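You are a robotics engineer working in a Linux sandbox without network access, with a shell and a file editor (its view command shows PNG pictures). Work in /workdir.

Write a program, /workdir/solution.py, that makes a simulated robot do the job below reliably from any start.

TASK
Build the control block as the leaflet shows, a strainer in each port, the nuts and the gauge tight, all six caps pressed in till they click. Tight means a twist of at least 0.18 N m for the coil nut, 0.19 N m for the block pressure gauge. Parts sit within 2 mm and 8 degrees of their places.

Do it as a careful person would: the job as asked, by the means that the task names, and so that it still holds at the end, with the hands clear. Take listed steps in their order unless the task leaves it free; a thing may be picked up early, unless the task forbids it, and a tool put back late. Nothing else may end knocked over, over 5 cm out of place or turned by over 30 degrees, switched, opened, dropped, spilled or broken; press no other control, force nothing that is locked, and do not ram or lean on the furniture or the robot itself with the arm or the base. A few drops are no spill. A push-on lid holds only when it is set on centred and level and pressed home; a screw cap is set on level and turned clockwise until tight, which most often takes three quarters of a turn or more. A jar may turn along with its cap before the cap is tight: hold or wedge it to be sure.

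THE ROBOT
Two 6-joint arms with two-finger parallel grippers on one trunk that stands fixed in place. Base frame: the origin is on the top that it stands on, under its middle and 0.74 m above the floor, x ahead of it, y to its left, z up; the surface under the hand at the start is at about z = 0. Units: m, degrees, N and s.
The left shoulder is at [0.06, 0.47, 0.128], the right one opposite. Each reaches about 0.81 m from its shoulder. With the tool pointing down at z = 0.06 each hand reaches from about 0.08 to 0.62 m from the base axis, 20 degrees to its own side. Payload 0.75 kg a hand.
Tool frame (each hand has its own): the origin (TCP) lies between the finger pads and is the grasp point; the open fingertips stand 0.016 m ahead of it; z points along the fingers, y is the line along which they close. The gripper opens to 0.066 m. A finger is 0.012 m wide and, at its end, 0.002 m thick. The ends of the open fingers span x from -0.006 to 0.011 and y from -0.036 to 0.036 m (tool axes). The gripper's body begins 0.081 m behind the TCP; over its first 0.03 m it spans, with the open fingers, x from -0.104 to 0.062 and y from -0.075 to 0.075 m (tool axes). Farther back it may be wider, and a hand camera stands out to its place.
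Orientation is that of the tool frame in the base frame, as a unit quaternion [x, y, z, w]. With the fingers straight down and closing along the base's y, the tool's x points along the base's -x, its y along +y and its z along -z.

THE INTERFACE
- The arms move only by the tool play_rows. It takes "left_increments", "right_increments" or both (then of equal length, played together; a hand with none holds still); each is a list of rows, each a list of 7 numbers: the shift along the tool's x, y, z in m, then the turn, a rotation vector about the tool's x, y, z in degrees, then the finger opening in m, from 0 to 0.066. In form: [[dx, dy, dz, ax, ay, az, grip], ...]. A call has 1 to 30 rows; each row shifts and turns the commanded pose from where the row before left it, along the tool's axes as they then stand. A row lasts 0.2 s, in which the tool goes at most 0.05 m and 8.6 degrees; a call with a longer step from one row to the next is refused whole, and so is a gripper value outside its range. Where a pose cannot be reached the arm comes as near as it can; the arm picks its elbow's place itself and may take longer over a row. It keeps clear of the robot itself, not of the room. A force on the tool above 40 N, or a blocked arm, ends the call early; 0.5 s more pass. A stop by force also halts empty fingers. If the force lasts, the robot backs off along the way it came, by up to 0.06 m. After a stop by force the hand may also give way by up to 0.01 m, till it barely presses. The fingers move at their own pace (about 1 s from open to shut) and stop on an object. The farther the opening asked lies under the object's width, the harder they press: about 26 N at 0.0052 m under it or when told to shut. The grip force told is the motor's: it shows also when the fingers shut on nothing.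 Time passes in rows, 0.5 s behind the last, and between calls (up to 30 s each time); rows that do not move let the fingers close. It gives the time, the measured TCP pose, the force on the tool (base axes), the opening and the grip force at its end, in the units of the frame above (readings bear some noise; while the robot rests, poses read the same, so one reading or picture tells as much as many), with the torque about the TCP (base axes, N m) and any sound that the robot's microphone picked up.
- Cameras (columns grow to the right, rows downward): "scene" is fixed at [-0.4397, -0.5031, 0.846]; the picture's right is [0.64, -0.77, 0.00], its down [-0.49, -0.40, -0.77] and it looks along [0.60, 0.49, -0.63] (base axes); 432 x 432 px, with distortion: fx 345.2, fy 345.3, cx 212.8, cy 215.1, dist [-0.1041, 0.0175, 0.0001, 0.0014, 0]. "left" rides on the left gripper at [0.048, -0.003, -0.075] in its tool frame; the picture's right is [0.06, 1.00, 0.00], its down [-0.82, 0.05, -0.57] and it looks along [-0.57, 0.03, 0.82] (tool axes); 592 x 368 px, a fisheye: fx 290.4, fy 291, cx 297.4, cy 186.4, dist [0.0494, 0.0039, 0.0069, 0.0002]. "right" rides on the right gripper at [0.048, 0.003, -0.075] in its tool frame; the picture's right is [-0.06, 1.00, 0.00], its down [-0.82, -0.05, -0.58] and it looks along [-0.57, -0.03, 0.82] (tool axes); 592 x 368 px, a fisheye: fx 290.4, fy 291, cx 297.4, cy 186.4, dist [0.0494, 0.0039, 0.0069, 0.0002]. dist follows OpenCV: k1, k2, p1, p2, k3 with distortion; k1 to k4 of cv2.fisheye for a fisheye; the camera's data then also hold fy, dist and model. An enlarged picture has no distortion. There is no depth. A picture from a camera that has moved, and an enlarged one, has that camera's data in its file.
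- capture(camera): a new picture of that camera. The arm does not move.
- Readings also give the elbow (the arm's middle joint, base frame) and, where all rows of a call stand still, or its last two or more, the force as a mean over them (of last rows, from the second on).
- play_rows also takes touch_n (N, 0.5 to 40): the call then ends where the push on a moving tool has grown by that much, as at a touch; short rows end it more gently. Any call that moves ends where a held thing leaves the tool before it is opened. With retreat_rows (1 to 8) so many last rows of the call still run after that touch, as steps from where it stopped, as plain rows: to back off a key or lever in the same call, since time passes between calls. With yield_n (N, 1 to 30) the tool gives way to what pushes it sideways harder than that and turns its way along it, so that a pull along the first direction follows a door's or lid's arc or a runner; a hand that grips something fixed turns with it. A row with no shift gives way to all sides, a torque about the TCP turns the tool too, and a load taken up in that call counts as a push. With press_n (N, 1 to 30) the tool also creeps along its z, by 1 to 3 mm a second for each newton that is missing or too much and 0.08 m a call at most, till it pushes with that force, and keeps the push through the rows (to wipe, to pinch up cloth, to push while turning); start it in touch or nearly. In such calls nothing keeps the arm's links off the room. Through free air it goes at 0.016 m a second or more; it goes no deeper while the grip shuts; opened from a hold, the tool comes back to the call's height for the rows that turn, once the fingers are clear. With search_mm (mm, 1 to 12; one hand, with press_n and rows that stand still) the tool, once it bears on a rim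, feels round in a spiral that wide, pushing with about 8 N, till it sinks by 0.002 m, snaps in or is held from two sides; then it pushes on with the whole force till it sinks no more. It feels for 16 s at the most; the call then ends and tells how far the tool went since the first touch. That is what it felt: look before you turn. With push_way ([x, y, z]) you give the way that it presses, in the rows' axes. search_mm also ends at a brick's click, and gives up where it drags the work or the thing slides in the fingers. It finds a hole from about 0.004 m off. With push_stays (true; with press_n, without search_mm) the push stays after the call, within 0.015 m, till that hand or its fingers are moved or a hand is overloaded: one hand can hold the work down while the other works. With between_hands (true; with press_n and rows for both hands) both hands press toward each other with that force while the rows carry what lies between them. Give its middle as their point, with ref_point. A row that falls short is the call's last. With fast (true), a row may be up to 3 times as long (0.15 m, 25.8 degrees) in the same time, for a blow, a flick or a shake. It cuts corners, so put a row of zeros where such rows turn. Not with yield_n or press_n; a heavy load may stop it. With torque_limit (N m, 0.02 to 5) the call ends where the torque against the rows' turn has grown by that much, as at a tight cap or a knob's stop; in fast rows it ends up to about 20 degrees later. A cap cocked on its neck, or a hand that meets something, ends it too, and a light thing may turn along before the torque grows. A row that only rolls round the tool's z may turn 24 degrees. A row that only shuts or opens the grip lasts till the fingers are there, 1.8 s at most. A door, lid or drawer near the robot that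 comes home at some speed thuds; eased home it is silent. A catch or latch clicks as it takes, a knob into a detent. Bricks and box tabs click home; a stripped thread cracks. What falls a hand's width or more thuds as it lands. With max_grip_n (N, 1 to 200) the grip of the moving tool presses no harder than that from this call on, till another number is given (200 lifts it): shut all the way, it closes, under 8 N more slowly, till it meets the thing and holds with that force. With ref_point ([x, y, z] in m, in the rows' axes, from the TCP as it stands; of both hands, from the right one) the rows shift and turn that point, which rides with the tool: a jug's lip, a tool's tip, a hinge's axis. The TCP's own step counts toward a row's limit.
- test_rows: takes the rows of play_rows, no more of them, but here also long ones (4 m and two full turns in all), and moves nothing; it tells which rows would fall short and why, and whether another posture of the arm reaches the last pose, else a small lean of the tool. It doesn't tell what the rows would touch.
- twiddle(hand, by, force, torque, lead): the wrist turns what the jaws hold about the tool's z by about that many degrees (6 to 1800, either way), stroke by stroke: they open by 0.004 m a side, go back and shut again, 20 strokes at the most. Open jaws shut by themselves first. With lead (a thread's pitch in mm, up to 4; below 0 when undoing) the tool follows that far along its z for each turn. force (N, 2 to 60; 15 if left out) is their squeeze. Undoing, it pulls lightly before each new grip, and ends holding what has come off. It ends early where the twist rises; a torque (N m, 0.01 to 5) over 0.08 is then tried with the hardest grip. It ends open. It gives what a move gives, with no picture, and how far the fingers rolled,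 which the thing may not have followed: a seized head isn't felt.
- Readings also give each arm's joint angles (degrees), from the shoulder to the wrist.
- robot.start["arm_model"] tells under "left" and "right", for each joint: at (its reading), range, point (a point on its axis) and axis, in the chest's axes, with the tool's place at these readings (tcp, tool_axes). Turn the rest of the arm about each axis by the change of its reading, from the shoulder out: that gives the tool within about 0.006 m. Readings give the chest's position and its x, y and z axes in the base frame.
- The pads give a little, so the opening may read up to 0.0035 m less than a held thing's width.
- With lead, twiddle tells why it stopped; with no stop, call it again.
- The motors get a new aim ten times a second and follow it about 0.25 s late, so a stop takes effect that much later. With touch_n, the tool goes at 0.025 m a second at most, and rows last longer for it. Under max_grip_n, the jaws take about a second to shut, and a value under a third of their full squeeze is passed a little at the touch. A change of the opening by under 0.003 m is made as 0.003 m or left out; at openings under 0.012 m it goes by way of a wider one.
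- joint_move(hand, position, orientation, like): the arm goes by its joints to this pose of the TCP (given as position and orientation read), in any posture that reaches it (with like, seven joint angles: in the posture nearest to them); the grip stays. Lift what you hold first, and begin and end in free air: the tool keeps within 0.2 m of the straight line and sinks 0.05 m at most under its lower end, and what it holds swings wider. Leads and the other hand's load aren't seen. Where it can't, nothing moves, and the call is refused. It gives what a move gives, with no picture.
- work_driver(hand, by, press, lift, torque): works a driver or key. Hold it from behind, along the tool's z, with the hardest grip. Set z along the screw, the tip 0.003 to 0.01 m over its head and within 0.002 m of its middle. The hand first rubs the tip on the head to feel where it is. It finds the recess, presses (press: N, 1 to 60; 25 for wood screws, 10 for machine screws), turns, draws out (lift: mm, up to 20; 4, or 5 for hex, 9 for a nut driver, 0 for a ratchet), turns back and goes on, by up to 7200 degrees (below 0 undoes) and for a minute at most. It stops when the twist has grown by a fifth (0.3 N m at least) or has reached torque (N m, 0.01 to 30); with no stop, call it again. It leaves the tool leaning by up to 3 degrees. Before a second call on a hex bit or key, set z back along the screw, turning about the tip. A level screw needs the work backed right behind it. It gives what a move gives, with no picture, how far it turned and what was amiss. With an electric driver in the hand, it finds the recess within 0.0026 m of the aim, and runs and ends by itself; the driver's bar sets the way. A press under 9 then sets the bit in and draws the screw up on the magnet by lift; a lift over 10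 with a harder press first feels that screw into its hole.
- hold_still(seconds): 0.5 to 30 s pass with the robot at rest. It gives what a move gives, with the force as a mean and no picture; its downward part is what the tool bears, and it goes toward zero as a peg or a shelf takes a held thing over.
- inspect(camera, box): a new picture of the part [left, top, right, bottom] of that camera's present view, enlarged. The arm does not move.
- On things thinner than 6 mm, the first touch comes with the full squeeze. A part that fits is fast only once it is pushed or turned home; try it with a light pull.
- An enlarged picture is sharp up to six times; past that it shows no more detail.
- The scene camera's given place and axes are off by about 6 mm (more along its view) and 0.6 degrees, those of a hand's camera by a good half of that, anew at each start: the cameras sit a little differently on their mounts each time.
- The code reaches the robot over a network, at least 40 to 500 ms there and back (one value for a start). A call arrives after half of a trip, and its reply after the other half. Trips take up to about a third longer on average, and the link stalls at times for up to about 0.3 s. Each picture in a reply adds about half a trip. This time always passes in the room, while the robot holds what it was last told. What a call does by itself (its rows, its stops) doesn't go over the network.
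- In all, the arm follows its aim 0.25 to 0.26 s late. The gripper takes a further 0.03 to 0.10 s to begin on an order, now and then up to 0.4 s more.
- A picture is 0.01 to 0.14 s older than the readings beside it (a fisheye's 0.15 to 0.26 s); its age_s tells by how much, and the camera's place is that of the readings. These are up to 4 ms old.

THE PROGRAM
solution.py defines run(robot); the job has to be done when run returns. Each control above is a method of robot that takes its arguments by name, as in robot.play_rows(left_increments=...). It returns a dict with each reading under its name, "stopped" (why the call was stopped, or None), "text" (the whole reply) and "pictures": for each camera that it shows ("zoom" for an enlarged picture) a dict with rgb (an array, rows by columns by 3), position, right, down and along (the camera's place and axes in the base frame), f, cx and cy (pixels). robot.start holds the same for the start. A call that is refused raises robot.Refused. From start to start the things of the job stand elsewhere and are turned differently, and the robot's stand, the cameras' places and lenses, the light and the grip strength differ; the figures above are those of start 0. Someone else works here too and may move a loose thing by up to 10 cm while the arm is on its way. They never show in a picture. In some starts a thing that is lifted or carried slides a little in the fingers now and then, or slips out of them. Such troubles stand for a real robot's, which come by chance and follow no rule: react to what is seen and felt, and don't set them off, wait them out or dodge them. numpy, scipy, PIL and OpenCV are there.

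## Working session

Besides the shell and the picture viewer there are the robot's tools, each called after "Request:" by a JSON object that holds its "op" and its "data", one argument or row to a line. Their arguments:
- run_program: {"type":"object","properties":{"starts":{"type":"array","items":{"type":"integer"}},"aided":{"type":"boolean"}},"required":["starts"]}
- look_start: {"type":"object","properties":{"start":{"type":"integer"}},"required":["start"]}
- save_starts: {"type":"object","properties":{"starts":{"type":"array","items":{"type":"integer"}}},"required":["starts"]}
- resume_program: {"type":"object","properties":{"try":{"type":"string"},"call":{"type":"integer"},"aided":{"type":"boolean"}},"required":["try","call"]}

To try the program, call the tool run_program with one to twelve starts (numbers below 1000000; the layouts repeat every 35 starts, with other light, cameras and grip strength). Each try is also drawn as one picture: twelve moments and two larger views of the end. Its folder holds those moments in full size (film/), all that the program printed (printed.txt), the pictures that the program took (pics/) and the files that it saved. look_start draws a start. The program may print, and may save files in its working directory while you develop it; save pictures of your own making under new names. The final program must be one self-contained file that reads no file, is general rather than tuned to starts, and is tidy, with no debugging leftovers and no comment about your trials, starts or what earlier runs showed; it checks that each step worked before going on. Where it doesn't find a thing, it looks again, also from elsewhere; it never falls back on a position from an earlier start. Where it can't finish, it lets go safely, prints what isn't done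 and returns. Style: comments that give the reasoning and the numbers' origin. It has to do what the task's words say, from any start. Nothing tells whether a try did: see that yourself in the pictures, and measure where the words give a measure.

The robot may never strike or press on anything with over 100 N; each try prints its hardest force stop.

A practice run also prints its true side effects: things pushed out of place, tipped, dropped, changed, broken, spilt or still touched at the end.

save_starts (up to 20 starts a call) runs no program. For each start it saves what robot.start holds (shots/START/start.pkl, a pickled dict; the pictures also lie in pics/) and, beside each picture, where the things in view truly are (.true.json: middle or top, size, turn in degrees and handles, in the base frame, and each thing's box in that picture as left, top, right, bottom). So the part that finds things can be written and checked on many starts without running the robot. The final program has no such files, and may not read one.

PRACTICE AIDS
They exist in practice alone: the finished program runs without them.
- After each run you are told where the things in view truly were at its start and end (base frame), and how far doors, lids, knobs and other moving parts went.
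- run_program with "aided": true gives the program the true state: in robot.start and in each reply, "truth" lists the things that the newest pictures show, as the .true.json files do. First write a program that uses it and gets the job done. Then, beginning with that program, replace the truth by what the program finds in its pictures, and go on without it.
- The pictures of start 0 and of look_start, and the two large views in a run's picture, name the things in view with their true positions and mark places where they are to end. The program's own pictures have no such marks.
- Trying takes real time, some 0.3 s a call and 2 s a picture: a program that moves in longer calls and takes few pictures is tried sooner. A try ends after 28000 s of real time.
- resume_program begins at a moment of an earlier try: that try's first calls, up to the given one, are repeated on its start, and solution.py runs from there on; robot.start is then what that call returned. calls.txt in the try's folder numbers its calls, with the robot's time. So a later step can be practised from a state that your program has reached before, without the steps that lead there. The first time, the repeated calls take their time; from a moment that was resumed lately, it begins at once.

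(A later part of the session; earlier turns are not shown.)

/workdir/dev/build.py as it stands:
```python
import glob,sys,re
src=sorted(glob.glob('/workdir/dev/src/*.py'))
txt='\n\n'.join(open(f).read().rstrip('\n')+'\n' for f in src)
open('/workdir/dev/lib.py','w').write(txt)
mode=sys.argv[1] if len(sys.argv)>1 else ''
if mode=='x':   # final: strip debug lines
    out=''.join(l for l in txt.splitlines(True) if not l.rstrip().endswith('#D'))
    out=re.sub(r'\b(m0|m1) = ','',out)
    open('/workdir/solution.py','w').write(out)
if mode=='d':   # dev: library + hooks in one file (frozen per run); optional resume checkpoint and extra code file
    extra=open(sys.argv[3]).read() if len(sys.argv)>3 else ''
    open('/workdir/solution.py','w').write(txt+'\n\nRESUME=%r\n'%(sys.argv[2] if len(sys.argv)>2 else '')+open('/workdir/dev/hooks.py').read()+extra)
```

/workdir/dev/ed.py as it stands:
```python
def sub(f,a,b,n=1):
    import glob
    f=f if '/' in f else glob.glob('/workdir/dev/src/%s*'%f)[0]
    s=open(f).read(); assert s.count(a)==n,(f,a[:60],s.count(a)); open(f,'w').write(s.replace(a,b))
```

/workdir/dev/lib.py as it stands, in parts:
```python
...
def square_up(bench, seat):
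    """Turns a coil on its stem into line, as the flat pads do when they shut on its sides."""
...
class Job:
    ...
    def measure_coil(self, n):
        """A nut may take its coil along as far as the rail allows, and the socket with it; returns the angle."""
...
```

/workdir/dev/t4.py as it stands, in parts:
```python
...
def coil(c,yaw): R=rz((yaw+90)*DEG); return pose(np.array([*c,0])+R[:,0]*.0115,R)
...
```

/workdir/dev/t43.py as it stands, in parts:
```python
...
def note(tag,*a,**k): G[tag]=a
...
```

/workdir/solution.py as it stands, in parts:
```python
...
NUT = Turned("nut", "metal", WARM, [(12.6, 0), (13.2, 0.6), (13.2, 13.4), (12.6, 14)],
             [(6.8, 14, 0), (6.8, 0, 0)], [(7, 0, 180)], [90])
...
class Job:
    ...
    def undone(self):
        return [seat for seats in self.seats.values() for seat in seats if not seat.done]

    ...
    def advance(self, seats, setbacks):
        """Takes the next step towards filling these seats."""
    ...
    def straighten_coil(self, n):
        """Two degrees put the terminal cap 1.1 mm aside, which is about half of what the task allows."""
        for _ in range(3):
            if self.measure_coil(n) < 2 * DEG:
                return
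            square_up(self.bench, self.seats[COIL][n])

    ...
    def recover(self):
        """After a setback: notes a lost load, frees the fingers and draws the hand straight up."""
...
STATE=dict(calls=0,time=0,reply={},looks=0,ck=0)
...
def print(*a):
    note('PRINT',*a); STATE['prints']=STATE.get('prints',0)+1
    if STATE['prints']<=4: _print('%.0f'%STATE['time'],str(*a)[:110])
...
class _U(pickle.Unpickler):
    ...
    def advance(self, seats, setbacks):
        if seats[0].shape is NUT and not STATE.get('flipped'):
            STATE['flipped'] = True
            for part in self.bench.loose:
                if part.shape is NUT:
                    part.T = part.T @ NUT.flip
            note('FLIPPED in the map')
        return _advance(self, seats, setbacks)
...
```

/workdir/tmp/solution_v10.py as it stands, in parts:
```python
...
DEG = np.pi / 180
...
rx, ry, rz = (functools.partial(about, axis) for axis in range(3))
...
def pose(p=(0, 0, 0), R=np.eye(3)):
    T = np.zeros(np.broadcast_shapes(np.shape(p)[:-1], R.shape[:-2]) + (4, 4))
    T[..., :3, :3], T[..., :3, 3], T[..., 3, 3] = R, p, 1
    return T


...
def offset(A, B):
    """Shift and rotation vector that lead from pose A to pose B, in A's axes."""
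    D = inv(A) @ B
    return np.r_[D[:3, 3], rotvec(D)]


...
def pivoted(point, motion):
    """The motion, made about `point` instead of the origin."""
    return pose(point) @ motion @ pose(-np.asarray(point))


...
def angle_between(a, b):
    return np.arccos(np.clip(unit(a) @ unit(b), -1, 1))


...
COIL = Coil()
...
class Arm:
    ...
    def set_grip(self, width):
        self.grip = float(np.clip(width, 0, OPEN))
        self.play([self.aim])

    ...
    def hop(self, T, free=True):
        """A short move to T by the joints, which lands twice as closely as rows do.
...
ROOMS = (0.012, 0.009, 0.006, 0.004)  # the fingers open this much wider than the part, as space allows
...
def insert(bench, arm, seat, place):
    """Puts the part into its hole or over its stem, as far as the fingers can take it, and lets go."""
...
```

```bash
cd /workdir && cp tmp/solution_v10.py solution.py; for s in 55 65 66 67 68 70; do echo "== $s"; grep -E "^ *[0-9]+ (coil [0-9]|square|PRINT)" runs/042_start$s/log.txt | cut -c1-170; done
```

```text
== 55
 712 PRINT coil: the coil has slid in the fingers
1134 coil 0 [-0.4 -0.3 -1.3 0.0 0.0 -6.1] [(-0.065, -90.0), (0.066, -96.0), (0.0, -90.0)]
1140 square left lean0 w36.7 [0.4 -0.0 1.2 -0.1 0.2 -0.1]
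1146 coil 0 [-0.7 -0.5 -1.2 -0.0 0.0 -5.7] [(-0.065, -90.0), (0.066, -96.0), (0.0, -90.0)]
1153 square left lean0 w36.5 [0.2 0.3 1.1 -0.1 -0.0 -0.1]
1158 coil 0 [-0.6 -0.2 -1.3 0.0 -0.0 -5.5] [(-0.065, -90.0), (0.066, -96.0), (0.0, -90.0)]
1165 square left lean0 w36.5 [0.9 0.3 1.7 -0.1 0.1 -0.2]
1168 PRINT nut: it spins without getting tight
1401 coil 2 [0.4 0.0 -0.9 -0.0 -0.0 -0.0] [(-0.065, -90.0), (0.066, -95.0), (0.0, -90.0)]
1794 coil 1 [0.7 0.2 -1.5 0.0 -0.0 -0.4] [(-0.065, -90.0), (0.066, -95.0), (0.0, -91.0)]
1794 PRINT nut: it spins without getting tight
2024 coil 0 [-0.3 -0.0 -1.3 -0.0 0.0 -5.3] [(-0.065, -90.0), (0.066, -95.0), (0.0, -91.0)]
2060 PRINT nut: the nut has slid in the fingers
2447 coil 1 [0.5 -0.3 -1.4 -0.0 0.0 -0.5] [(-0.065, -90.0), (0.066, -95.0), (0.0, -91.0)]
2447 PRINT nut: it spins without getting tight
2701 coil 1 [0.5 -0.3 -1.2 0.0 0.0 -0.4] [(-0.065, -90.0), (0.066, -95.0), (0.0, -90.0)]
== 65
1241 coil 2 [0.2 0.8 -1.3 0.0 0.0 -3.3] [(-0.064, -93.0), (0.0, -90.0), (0.065, -90.0)]
1250 square right lean0 w35.7 [0.7 -0.4 0.5 0.1 0.1 0.0]
1256 coil 2 [-0.4 -0.2 -0.8 0.0 -0.0 -2.2] [(-0.065, -92.0), (0.0, -90.0), (0.065, -90.0)]
1264 square right lean0 w35.7 [-0.0 -0.3 0.8 0.1 0.1 0.1]
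1271 coil 2 [-0.1 -0.4 -1.0 0.0 0.0 -2.0] [(-0.065, -92.0), (0.0, -90.0), (0.065, -90.0)]
1271 PRINT nut: it spins without getting tight
1540 coil 2 [-0.2 -0.4 -1.0 -0.0 0.0 -2.1] [(-0.065, -92.0), (0.0, -90.0), (0.065, -90.0)]
1806 PRINT nut: the nut is not as it was seen before
2091 coil 1 [-0.3 0.8 -1.0 -0.0 0.0 0.0] [(-0.065, -92.0), (0.0, -90.0), (0.065, -90.0)]
2544 coil 0 [-0.4 -0.4 -1.1 -0.0 -0.0 -6.1] [(-0.065, -92.0), (0.0, -90.0), (0.066, -96.0)]
2554 square left lean0 w35.7 [1.0 -0.3 2.2 -0.1 -0.0 0.1]
2560 coil 0 [-0.1 0.1 -0.9 0.0 0.0 -0.4] [(-0.065, -92.0), (0.0, -90.0), (0.065, -90.0)]
2560 PRINT nut: it spins without getting tight
2821 coil 0 [-0.4 -0.1 -0.8 -0.0 0.0 -1.1] [(-0.065, -92.0), (0.0, -90.0), (0.065, -91.0)]
== 66
1408 coil 2 [-1.1 0.2 -0.6 0.0 0.0 -5.7] [(-0.014, -96.0), (0.05, -90.0), (0.115, -90.0)]
1416 square right lean0 w36.1 [0.6 -0.4 0.9 0.1 0.2 0.1]
1423 coil 2 [-0.3 -0.2 -0.1 0.0 0.0 -3.1] [(-0.015, -93.0), (0.05, -90.0), (0.115, -90.0)]
1431 square right lean0 w35.7 [1.1 -0.6 2.7 0.2 0.3 -0.2]
1438 coil 2 [-0.3 -0.3 -0.2 -0.0 0.0 0.1] [(-0.015, -90.0), (0.05, -90.0), (0.115, -90.0)]
1438 PRINT nut: it spins without getting tight
1716 coil 2 [-0.2 -0.4 -0.5 -0.0 0.0 0.1] [(-0.015, -90.0), (0.05, -90.0), (0.115, -90.0)]
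2222 coil 0 [-0.4 -0.3 -0.9 -0.0 0.0 -6.1] [(-0.015, -90.0), (0.05, -90.0), (0.116, -96.0)]
2230 square left lean0 w36.1 [0.2 -0.4 0.8 -0.2 0.1 0.0]
2236 coil 0 [-0.3 0.1 -0.8 0.0 0.0 -3.5] [(-0.015, -90.0), (0.05, -90.0), (0.116, -93.0)]
2243 square left lean0 w36.1 [0.6 -0.3 1.6 -0.2 0.1 0.1]
2249 coil 0 [-0.1 0.4 -0.9 -0.0 -0.0 -3.6] [(-0.015, -90.0), (0.05, -90.0), (0.116, -94.0)]
2257 square left lean0 w36.3 [0.7 -0.1 0.8 -0.0 0.1 0.0]
2261 PRINT nut: it spins without getting tight
2532 coil 0 [0.1 0.4 -1.1 -0.0 0.0 -4.2] [(-0.015, -90.0), (0.05, -90.0), (0.116, -94.0)]
2633 PRINT nut: the nut is not as it was seen before
3006 coil 1 [-0.6 -0.3 -0.8 -0.0 0.0 -6.1] [(-0.015, -90.0), (0.051, -96.0), (0.116, -94.0)]
3016 square left lean0 w36.1 [1.3 -0.2 2.3 -0.2 0.2 0.1]
3023 coil 1 [-0.2 0.3 -0.7 -0.0 -0.0 -3.6] [(-0.015, -90.0), (0.051, -94.0), (0.116, -94.0)]
3030 square left lean0 w36.3 [-0.3 -0.2 0.2 0.1 -0.2 0.2]
3036 coil 1 [-0.5 0.5 -0.7 -0.0 0.0 -4.2] [(-0.015, -90.0), (0.051, -94.0), (0.116, -94.0)]
3046 square left lean0 w36.3 [0.8 -0.2 2.0 -0.1 0.1 0.2]
3050 PRINT nut: it spins without getting tight
3329 coil 1 [-0.1 0.4 -0.8 -0.0 -0.0 -4.3] [(-0.015, -90.0), (0.051, -94.0), (0.116, -94.0)]
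== 67
 268 PRINT strainer: the fingers did not shut on the strainer as they should
 278 PRINT strainer: the strainer is not as it was seen before
1248 coil 2 [-0.2 -0.1 -0.7 -0.0 0.0 -5.7] [(-0.05, -91.0), (-0.114, -96.0), (0.015, -90.0)]
1255 square right lean0 w35.8 [0.9 0.2 0.7 -0.1 0.0 -0.2]
1261 coil 2 [0.4 0.0 -0.8 -0.0 -0.0 -0.3] [(-0.05, -91.0), (-0.115, -90.0), (0.015, -90.0)]
1261 PRINT nut: it spins without getting tight
1553 coil 2 [-0.0 -0.6 -1.2 0.0 -0.0 -0.5] [(-0.05, -91.0), (-0.115, -91.0), (0.015, -90.0)]
1583 PRINT nut: stopped in row 10 (left hand): the held thing left the tool; the commanded pose is now the measured one
1761 coil 0 [0.4 0.4 -1.0 0.0 -0.0 0.1] [(-0.05, -91.0), (-0.115, -91.0), (0.015, -90.0)]
1764 PRINT nut: no grip gets one to its place
1960 coil 1 [-0.1 0.1 -0.8 0.0 -0.0 -1.3] [(-0.05, -91.0), (-0.115, -91.0), (0.015, -90.0)]
== 68
 203 PRINT strainer: the strainer is not as it was seen before
 768 PRINT coil: stopped in row 8 (left hand): the held thing left the tool; the commanded pose is now the measured one
1246 coil 1 [-0.6 -0.7 -0.8 0.0 0.0 -5.9] [(0.035, -90.0), (0.101, -96.0), (0.165, -90.0)]
1253 square left lean0 w35.7 [0.6 -0.2 1.7 -0.1 0.4 -0.1]
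1259 coil 1 [-0.1 0.3 -0.3 -0.0 0.0 -0.4] [(0.035, -90.0), (0.1, -90.0), (0.165, -90.0)]
1259 PRINT nut: it spins without getting tight
1326 PRINT nut: the nut has slid in the fingers
1555 coil 1 [0.3 0.2 -0.5 -0.0 0.0 -0.8] [(0.035, -90.0), (0.1, -91.0), (0.165, -90.0)]
1951 coil 0 [-0.2 -0.6 -0.9 0.0 -0.0 4.1] [(0.035, -90.0), (0.1, -91.0), (0.164, -86.0)]
1958 square left lean0 w35.7 [0.2 -0.5 1.2 -0.1 0.4 -0.3]
1964 coil 0 [0.6 0.2 -0.6 -0.0 0.0 -0.9] [(0.035, -90.0), (0.1, -91.0), (0.165, -91.0)]
1964 PRINT nut: it spins without getting tight
2218 coil 0 [0.5 -0.1 -0.8 0.0 -0.0 -0.8] [(0.035, -90.0), (0.1, -91.0), (0.165, -91.0)]
2597 coil 2 [-0.4 -0.2 -1.1 0.0 -0.0 -5.6] [(0.036, -96.0), (0.1, -91.0), (0.165, -91.0)]
2604 square left lean0 w35.7 [0.7 -0.4 1.4 -0.2 0.2 0.1]
2610 coil 2 [0.3 0.1 -0.6 -0.0 0.0 0.2] [(0.035, -90.0), (0.1, -91.0), (0.165, -91.0)]
2610 PRINT nut: it spins without getting tight
2721 PRINT nut: the nut is not as it was seen before
3057 coil 2 [0.0 -0.5 -0.8 0.0 0.0 -5.4] [(0.036, -95.0), (0.1, -91.0), (0.165, -91.0)]
3064 square left lean0 w35.7 [0.7 -0.1 0.8 0.0 0.0 0.1]
3070 coil 2 [0.6 -0.5 -0.8 0.0 0.0 -0.7] [(0.035, -91.0), (0.1, -91.0), (0.165, -91.0)]
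3070 PRINT nut: it spins without getting tight
3338 coil 2 [0.2 0.2 -0.9 -0.0 -0.0 -0.8] [(0.035, -91.0), (0.1, -91.0), (0.165, -91.0)]
== 70
1277 coil 0 [-0.4 -0.2 -1.2 -0.0 -0.0 -6.1] [(-0.015, -90.0), (0.116, -96.0), (0.05, -90.0)]
1284 square left lean0 w35.6 [0.3 -0.1 0.6 -0.0 0.0 -0.0]
1290 coil 0 [0.4 0.5 -1.2 0.0 0.0 -0.9] [(-0.015, -90.0), (0.115, -91.0), (0.05, -90.0)]
1290 PRINT nut: it spins without getting tight
1563 coil 2 [0.8 0.2 -0.2 -0.0 -0.0 -0.0] [(-0.015, -90.0), (0.115, -91.0), (0.05, -90.0)]
1978 coil 0 [-0.5 -0.2 -1.4 0.0 -0.0 -6.2] [(-0.015, -90.0), (0.116, -96.0), (0.05, -90.0)]
1985 square left lean0 w35.6 [-0.1 -0.3 1.8 -0.2 0.2 -0.0]
1991 coil 0 [-0.0 0.1 -1.1 0.0 -0.0 -1.2] [(-0.015, -90.0), (0.115, -91.0), (0.05, -90.0)]
1991 PRINT nut: it spins without getting tight
2290 coil 1 [0.6 -0.1 -1.4 -0.0 -0.0 -0.2] [(-0.015, -90.0), (0.115, -91.0), (0.05, -90.0)]
2750 coil 0 [-0.2 -0.0 -1.3 0.0 -0.0 -6.0] [(-0.015, -90.0), (0.116, -96.0), (0.05, -90.0)]
2757 square left lean0 w35.6 [1.2 -0.1 0.7 -0.1 0.3 -0.1]
2764 coil 0 [0.4 0.2 -1.0 -0.0 -0.0 -0.5] [(-0.015, -90.0), (0.115, -90.0), (0.05, -90.0)]
2764 PRINT nut: it spins without getting tight
3018 coil 0 [0.4 0.5 -1.2 0.0 0.0 -0.5] [(-0.015, -90.0), (0.115, -90.0), (0.05, -90.0)]
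```

```bash
cd /workdir && python3 - <<'E'
import sys
sys.path.insert(0,'dev')
from ed import sub
sub('80','''def square_up(bench, seat):
    """Turns a coil on its stem into line, as the flat pads do when they shut on its sides."""''','''def square_up(bench, seat, skew):
    """Takes a coil by its sides and turns it back on its stem by the angle `skew`."""''')
sub('80','''    arm, tool, opening = bench.arms[k], seat.home @ planner.grips[sides][g], width + ROOMS[0]
''','''    arm, opening = bench.arms[k], width + ROOMS[0]
    tool = seat.home @ pose(R=rz(skew)) @ planner.grips[sides][g]
''')
sub('80','''    arm.set_grip(0)
    note('square',''','''    arm.set_grip(0)
    arm.hop(pivoted(seat.home[:3, 3], pose(R=rz(-skew))) @ arm.tool, free=False)
    note('square',''')
sub('90','''return angle_between(T[:3, 0], coil.home[:3, 0])''','''return offset(coil.home, T)[5]''')
sub('90','''            if self.measure_coil(n) < 2 * DEG:
                return
            square_up(self.bench, self.seats[COIL][n])''','''            skew = self.measure_coil(n)
            if abs(skew) < 2 * DEG:
                return
            square_up(self.bench, self.seats[COIL][n], skew)''')
E
sed -n 66,86p tmp/solution_v10.py
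grep -A2 -E "^1168 PRINT" runs/042_start55/log.txt; grep -A2 -E "^3050 PRINT|^2261 PRINT" runs/042_start66/log.txt; tail -2 runs/042_start55/calls.txt; head -3 runs/042_start55/calls.txt; grep -E " 11(6[5-9]|7[0-2])\.[0-9] s" runs/042_start55/calls.txt;  grep -E " 22(5[7-9]|6[0-6])\.[0-9] s" runs/042_start66/calls.txt
```

```text
def nudge(x):
    """The pose made of a shift x[:3] and a rotation vector x[3:]."""
    return pose(x[:3], turn(x[3:]))


def offset(A, B):
    """Shift and rotation vector that lead from pose A to pose B, in A's axes."""
    D = inv(A) @ B
    return np.r_[D[:3, 3], rotvec(D)]


def moved(T, shift):
    return pose(T[..., :3, 3] + shift, T[..., :3, :3])


def pivoted(point, motion):
    """The motion, made about `point` instead of the origin."""
    return pose(point) @ motion @ pose(-np.asarray(point))


1168 PRINT nut: it spins without getting tight
     ck32 t=1168.1 calls=711

2261 PRINT nut: it spins without getting tight
     ck45 t=2260.9 calls=1158

--
3050 PRINT nut: it spins without getting tight
     ck55 t=3050.1 calls=1538

1827 2997.5 s play_rows
1828 2998.3 s play_rows
1 0.8 s joint_move
2 1.5 s joint_move
3 4.5 s play_rows
710 1165.9 s play_rows
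711 1168.1 s play_rows
1156 2257.3 s play_rows
1157 2258.5 s play_rows
1158 2260.9 s play_rows
1159 2265.7 s play_rows
```

```bash
cd /workdir && cat > dev/x_square.py <<'E'

_restore = restore
def restore(path, robot):
    t = robot.start['time_s']
    return _restore('/workdir/runs/042_start55/ck/32.pkl' if t < 1500 else '/workdir/runs/042_start66/ck/45.pkl', robot)

def experiment(job):
    job.straighten_coil(0)
    job.measure_coil(0)
    # turn it off again either way and straighten it anew
    for skew in (5, -4, 6, 3):
        square_up(job.bench, job.seats[COIL][0], 0.0)
        seat = job.seats[COIL][0]
        home = seat.home
        seat.home = home @ pose(R=rz(-skew * DEG))
        try:
            square_up(job.bench, seat, skew * DEG)
        finally:
            seat.home = home
        note('SPOILT', skew)
        job.straighten_coil(0)
    # the rest of the job, up to this nut's being done
    n = len(job.undone())
    while len(job.undone()) == n:
        try:
            job.advance(job.seats[NUT], 0)
        except Setback as e:
            print(str(e)); job.recover()
            if STATE['prints'] > 3: break
E
python3 dev/build.py x && python3 dev/lint.py solution.py && cp solution.py tmp/solution_v11.py; python3 dev/build.py d "x" dev/x_square.py; python3 -m py_compile solution.py
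```

```text
(no output)
```

Request:
{"op": "resume_program", "data": {
  "try": "042_start55",
  "call": 711,
  "aided": true
}}

```text
start 55: the program ran to its end; ended at 1556 s after 252 calls; force stops 0; side effects: none; picture: runs/043_start55/film.png
truly, at the start (base frame, m): coil spacer middle [0.082, 0.22, 0.005], turned 160.0 degrees; valve coil middle [0.413, -0.031, 0.022], turned 22.0 degrees; port strainer middle [0.433, -0.148, 0.011], turned 123.0 degrees; coil spacer middle [0.281, 0.164, 0.005], turned 56.0 degrees; valve coil middle [0.216, 0.151, 0.022], turned -152.0 degrees; port strainer middle [0.219, -0.113, 0.011], turned -2.0 degrees; coil spacer middle [0.405, 0.098, 0.005], turned -6.0 degrees; valve coil middle [0.175, 0.261, 0.022], turned -3.0 degrees; port strainer middle [0.144, -0.36, 0.011], turned 70.0 degrees; coil nut middle [0.205, 0.002, 0.007], turned -92.0 degrees; terminal cap middle [0.137, -0.137, 0.01], turned 164.0 degrees; block port cap middle [0.143, -0.285, 0.012], turned -167.0 degrees; coil nut middle [0.221, -0.042, 0.007], turned 179.0 degrees; terminal cap middle [0.479, -0.41, 0.01], turned 139.0 degrees; block port cap middle [0.289, -0.434, 0.012], turned 41.0 degrees; coil nut middle [0.195, 0.369, 0.007], turned -97.0 degrees
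truly, at the end (base frame, m): coil spacer middle [0.345, 0.065, 0.07], turned 95.0 degrees; valve coil middle [0.334, -0.065, 0.096], turned -90.0 degrees; coil spacer middle [0.345, -0.001, 0.07], turned 176.0 degrees; valve coil middle [0.333, 0.065, 0.096], turned -90.0 degrees; port strainer middle [0.284, 0.032, 0.036], turned 3.0 degrees; coil spacer middle [0.345, -0.065, 0.07], turned 154.0 degrees; valve coil middle [0.334, 0.0, 0.096], turned -90.0 degrees; port strainer middle [0.284, -0.098, 0.036], turned -145.0 degrees; coil nut middle [0.205, 0.002, 0.007], turned -92.0 degrees; terminal cap middle [0.137, -0.137, 0.01], turned 164.0 degrees; block port cap middle [0.284, -0.098, 0.061], turned -177.0 degrees; coil nut middle [0.221, -0.042, 0.007], turned 179.0 degrees; terminal cap middle [0.479, -0.41, 0.01], turned 139.0 degrees; block port cap middle [0.284, -0.033, 0.061], turned -148.0 degrees; coil nut middle [0.345, 0.065, 0.125], turned 59.0 degrees; terminal cap middle [0.45, -0.226, 0.01], turned -84.0 degrees
1556 not done: 2 of 3 nut(s)
1556 not done: 3 of 3 terminal cap(s)
done [3, 3, 1, 3, 3, 1, 0] setbacks 2 sim 1556 real 334 cpu 10
```

Request:
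{"op": "resume_program", "data": {
  "try": "042_start66",
  "call": 1158,
  "aided": true
}}

```text
start 66: the program ran to its end; ended at 2726 s after 259 calls; force stops 0; side effects: none; picture: runs/044_start66/film.png
truly, at the start (base frame, m): coil spacer middle [0.177, -0.064, 0.005], turned 0.0 degrees; valve coil middle [0.161, 0.33, 0.022], turned 43.0 degrees; port strainer middle [0.351, -0.039, 0.011], turned 22.0 degrees; coil spacer middle [0.36, 0.01, 0.005], turned -39.0 degrees; valve coil middle [0.307, 0.435, 0.022], turned -64.0 degrees; port strainer middle [0.354, -0.158, 0.011], turned -159.0 degrees; coil spacer middle [0.266, 0.203, 0.005], turned -64.0 degrees; valve coil middle [0.184, 0.129, 0.022], turned 3.0 degrees; port strainer middle [0.197, -0.11, 0.011], turned 137.0 degrees; coil nut middle [0.069, 0.043, 0.007], turned 170.0 degrees; terminal cap middle [-0.009, -0.294, 0.01], turned 133.0 degrees; block port cap middle [0.167, -0.261, 0.012], turned 124.0 degrees; coil nut middle [0.159, 0.259, 0.007], turned -115.0 degrees; terminal cap middle [0.109, -0.029, 0.01], turned -58.0 degrees; block port cap middle [0.135, -0.141, 0.012], turned -83.0 degrees; coil nut middle [0.38, 0.375, 0.007], turned -179.0 degrees
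truly, at the end (base frame, m): coil spacer middle [0.295, -0.015, 0.07], turned -2.0 degrees; valve coil middle [0.284, -0.015, 0.096], turned -90.0 degrees; port strainer middle [0.234, 0.082, 0.036], turned -128.0 degrees; coil spacer middle [0.295, 0.05, 0.07], turned 111.0 degrees; valve coil middle [0.284, 0.05, 0.096], turned -90.0 degrees; port strainer middle [0.234, -0.048, 0.036], turned -19.0 degrees; coil spacer middle [0.295, 0.115, 0.07], turned 20.0 degrees; valve coil middle [0.283, 0.115, 0.096], turned -90.0 degrees; port strainer middle [0.234, 0.017, 0.036], turned 107.0 degrees; coil nut middle [0.295, 0.115, 0.125], turned 85.0 degrees; terminal cap middle [-0.009, -0.294, 0.01], turned 133.0 degrees; block port cap middle [0.234, 0.017, 0.061], turned -116.0 degrees; coil nut middle [0.295, -0.015, 0.125], turned 115.0 degrees; terminal cap middle [0.109, -0.029, 0.01], turned -58.0 degrees; block port cap middle [0.234, -0.048, 0.061], turned 137.0 degrees; coil nut middle [0.38, 0.375, 0.007], turned -179.0 degrees
2726 not done: 1 of 3 nut(s)
2726 not done: 3 of 3 terminal cap(s)
done [3, 3, 1, 3, 3, 2, 0] setbacks 2 sim 2726 real 430 cpu 9
```

```bash
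cd /workdir; for r in 043_start55 044_start66; do echo "== $r"; grep -E "^ *[0-9]+ (coil [0-9]|square|PRINT|SPOILT|CRASH)" runs/$r/log.txt | cut -c1-140; done; python3 dev/build.py x && python3 dev/lint.py solution.py; cmp solution.py tmp/solution_v11.py && echo same_as_v11; rm -rf dev/src_v11; cp -r dev/src dev/src_v11; diff tmp/solution_v10.py solution.py; grep -nE "note\(|STATE|open\(|truth|pickle" solution.py
```

```text
== 043_start55
1170 coil 0 [-0.2 0.0 -1.1 -0.0 -0.0 -5.2] [(-0.065, -90.0), (0.066, -95.0), (0.0, -90.0)]
1178 square left lean0 w35.6 [-0.1 0.1 -0.4 -0.1 -0.2 -5.4]
1183 coil 0 [-0.2 -0.2 -1.1 -0.0 -0.0 -0.1] [(-0.065, -90.0), (0.065, -90.0), (0.0, -90.0)]
1184 coil 0 [-0.5 -0.3 -1.2 -0.0 -0.0 -0.1] [(-0.065, -90.0), (0.065, -90.0), (0.0, -90.0)]
1192 square left lean0 w35.6 [0.0 0.2 -0.1 -0.0 0.1 -0.1]
1200 square left lean0 w35.6 [0.7 0.2 1.9 -0.2 0.3 4.7]
1204 SPOILT 5
1206 coil 0 [-0.3 0.4 -1.2 0.0 -0.0 -5.1] [(-0.065, -90.0), (0.066, -95.0), (0.0, -90.0)]
1213 square left lean0 w35.6 [0.5 0.2 1.3 -0.0 0.2 -5.2]
1218 coil 0 [0.2 0.0 -0.6 0.0 -0.0 -0.1] [(-0.065, -90.0), (0.065, -90.0), (0.0, -90.0)]
1226 square left lean0 w35.6 [0.2 0.3 1.3 -0.2 0.2 -0.2]
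1234 square left lean0 w35.6 [0.9 0.2 1.6 -0.1 0.2 -4.3]
1238 SPOILT -4
1240 coil 0 [-0.3 0.3 -0.8 -0.0 -0.0 3.5] [(-0.065, -90.0), (0.065, -86.0), (0.0, -90.0)]
1247 square left lean0 w35.6 [0.5 -0.1 0.8 0.1 0.0 3.3]
1252 coil 0 [-0.4 -0.2 -1.1 0.0 -0.0 -0.1] [(-0.065, -90.0), (0.065, -90.0), (0.0, -90.0)]
1260 square left lean0 w35.6 [0.6 0.2 1.5 -0.0 0.2 -0.2]
1270 square left lean0 w35.6 [0.5 0.2 0.6 -0.1 0.1 5.1]
1274 SPOILT 6
1276 coil 0 [-0.4 -0.2 -1.1 0.0 0.0 -5.8] [(-0.065, -90.0), (0.066, -96.0), (0.0, -90.0)]
1283 square left lean0 w35.6 [0.1 0.1 3.6 -0.4 0.1 -5.8]
1288 coil 0 [-0.8 0.1 -1.1 0.0 0.0 0.1] [(-0.065, -90.0), (0.065, -90.0), (0.0, -90.0)]
1296 square left lean0 w35.6 [0.1 0.3 2.2 0.1 -0.0 -0.1]
1304 square left lean0 w35.6 [-0.2 0.4 1.3 0.0 0.1 2.6]
1308 SPOILT 3
1310 coil 0 [-0.1 0.3 -1.1 -0.0 -0.0 -3.2] [(-0.065, -90.0), (0.066, -93.0), (0.0, -90.0)]
1317 square left lean0 w35.6 [-0.0 0.3 1.9 0.0 0.0 -3.6]
1323 coil 0 [-0.3 0.4 -1.1 0.0 0.0 0.1] [(-0.065, -90.0), (0.065, -90.0), (0.0, -90.0)]
1552 coil 0 [-0.4 0.6 -1.5 -0.0 -0.0 -0.0] [(-0.065, -90.0), (0.065, -90.0), (0.0, -90.0)]
1556 PRINT not done: 2 of 3 nut(s)
1556 PRINT not done: 3 of 3 terminal cap(s)
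== 044_start66
2264 coil 0 [-0.2 0.5 -0.9 0.0 0.0 -3.9] [(-0.015, -90.0), (0.05, -90.0), (0.116, -94.0)]
2272 square left lean0 w35.7 [-0.1 -0.3 1.6 0.1 0.3 -3.9]
2278 coil 0 [-0.3 0.5 -0.6 -0.0 0.0 -0.2] [(-0.015, -90.0), (0.05, -90.0), (0.115, -90.0)]
2280 coil 0 [-0.0 0.6 -0.9 0.0 0.0 -0.2] [(-0.015, -90.0), (0.05, -90.0), (0.115, -90.0)]
2289 square left lean0 w35.7 [-0.2 -0.3 1.1 0.0 0.1 -0.2]
2299 square left lean0 w35.7 [0.5 -0.2 1.4 0.1 0.1 4.3]
2303 SPOILT 5
2305 coil 0 [0.1 0.5 -1.1 0.0 -0.0 -4.9] [(-0.015, -90.0), (0.05, -90.0), (0.116, -95.0)]
2314 square left lean0 w35.7 [0.2 -0.5 2.4 -0.1 0.1 -4.7]
2320 coil 0 [-0.2 0.4 -0.8 0.0 -0.0 -0.1] [(-0.015, -90.0), (0.05, -90.0), (0.115, -90.0)]
2329 square left lean0 w35.7 [-0.1 -0.2 2.0 0.3 0.2 -0.4]
2340 square left lean0 w35.7 [-0.8 -0.1 0.5 0.2 0.2 -4.2]
2343 SPOILT -4
2346 coil 0 [0.1 0.1 -0.8 -0.0 -0.0 3.5] [(-0.015, -90.0), (0.05, -90.0), (0.115, -87.0)]
2355 square left lean0 w35.7 [0.3 -0.4 1.3 0.1 0.1 3.3]
2361 coil 0 [-0.2 -0.2 -0.8 -0.0 -0.0 -0.0] [(-0.015, -90.0), (0.05, -90.0), (0.115, -90.0)]
2370 square left lean0 w35.7 [0.1 -0.3 1.3 0.2 -0.0 0.0]
2381 square left lean0 w35.7 [-0.1 -0.4 1.3 0.2 0.1 5.1]
2385 SPOILT 6
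2387 coil 0 [-0.7 -0.1 -1.0 -0.0 -0.0 -5.8] [(-0.015, -90.0), (0.05, -90.0), (0.116, -96.0)]
2396 square left lean0 w35.7 [-0.0 -0.7 0.6 0.2 0.1 -5.4]
2402 coil 0 [-0.5 -0.0 -0.9 0.0 0.0 -0.3] [(-0.015, -90.0), (0.05, -90.0), (0.115, -90.0)]
2411 square left lean0 w35.7 [0.2 -0.7 0.6 0.1 0.2 0.0]
2422 square left lean0 w35.7 [-0.5 -0.5 0.2 0.1 -0.0 2.5]
2426 SPOILT 3
2428 coil 0 [-0.1 0.4 -0.9 0.0 -0.0 -4.1] [(-0.015, -90.0), (0.05, -90.0), (0.116, -94.0)]
2437 square left lean0 w35.7 [1.6 -0.8 1.2 0.0 0.3 -3.7]
2443 coil 0 [-0.3 0.3 -0.8 -0.0 -0.0 -0.3] [(-0.015, -90.0), (0.05, -90.0), (0.115, -90.0)]
2721 coil 0 [-0.7 0.4 -1.1 -0.0 0.0 -0.5] [(-0.015, -90.0), (0.05, -90.0), (0.115, -90.0)]
2726 PRINT not done: 1 of 3 nut(s)
2726 PRINT not done: 3 of 3 terminal cap(s)
same_as_v11
2005a2006,2024
> def square_up(bench, seat, skew):
>     """Takes a coil by its sides and turns it back on its stem by the angle `skew`."""
>     planner, width = Planner(bench, COIL), COIL.holds[0][1]
>     sides = planner.widths == width
>     cost = planner.at_seat(seat, planner.grips[sides], planner.widths[sides], seat.part)[0]
>     k, g = np.unravel_index(cost.argmin(), cost.shape)
>     if np.isinf(cost[k, g]):
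>         raise Setback("no room for the hand at the coil")
>     arm, opening = bench.arms[k], width + ROOMS[0]
>     tool = seat.home @ pose(R=rz(skew)) @ planner.grips[sides][g]
>     bench.go(arm, within_reach(arm, moved(tool, EZ * HOVER)), opening)
>     arm.glide(moved(tool, EZ * 8 * MM))
>     arm.settle(tool, MM, 1.5 * MM)
>     arm.set_grip(0)
>     arm.hop(pivoted(seat.home[:3, 3], pose(R=rz(-skew))) @ arm.tool, free=False)
>     arm.set_grip(opening)
>     arm.rise(HOVER)
> 
> 
2187a2207
>                 self.straighten_coil(self.seats[NUT].index(seat))
2194c2214
<             self.aim_at_socket(self.seats[NUT].index(seat))
---
>             self.measure_coil(self.seats[NUT].index(seat))
2203,2204c2223,2224
<     def aim_at_socket(self, n):
<         """The nut may have taken its coil along as far as the rail allows, and the socket with it."""
---
>     def measure_coil(self, n):
>         """A nut may take its coil along as far as the rail allows, and the socket with it; returns the angle."""
2210c2230
<                 return
---
>                 return offset(coil.home, T)[5]
2211a2232,2239
> 
>     def straighten_coil(self, n):
>         """Two degrees put the terminal cap 1.1 mm aside, which is about half of what the task allows."""
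>         for _ in range(3):
>             skew = self.measure_coil(n)
>             if abs(skew) < 2 * DEG:
>                 return
>             square_up(self.bench, self.seats[COIL][n], skew)
```

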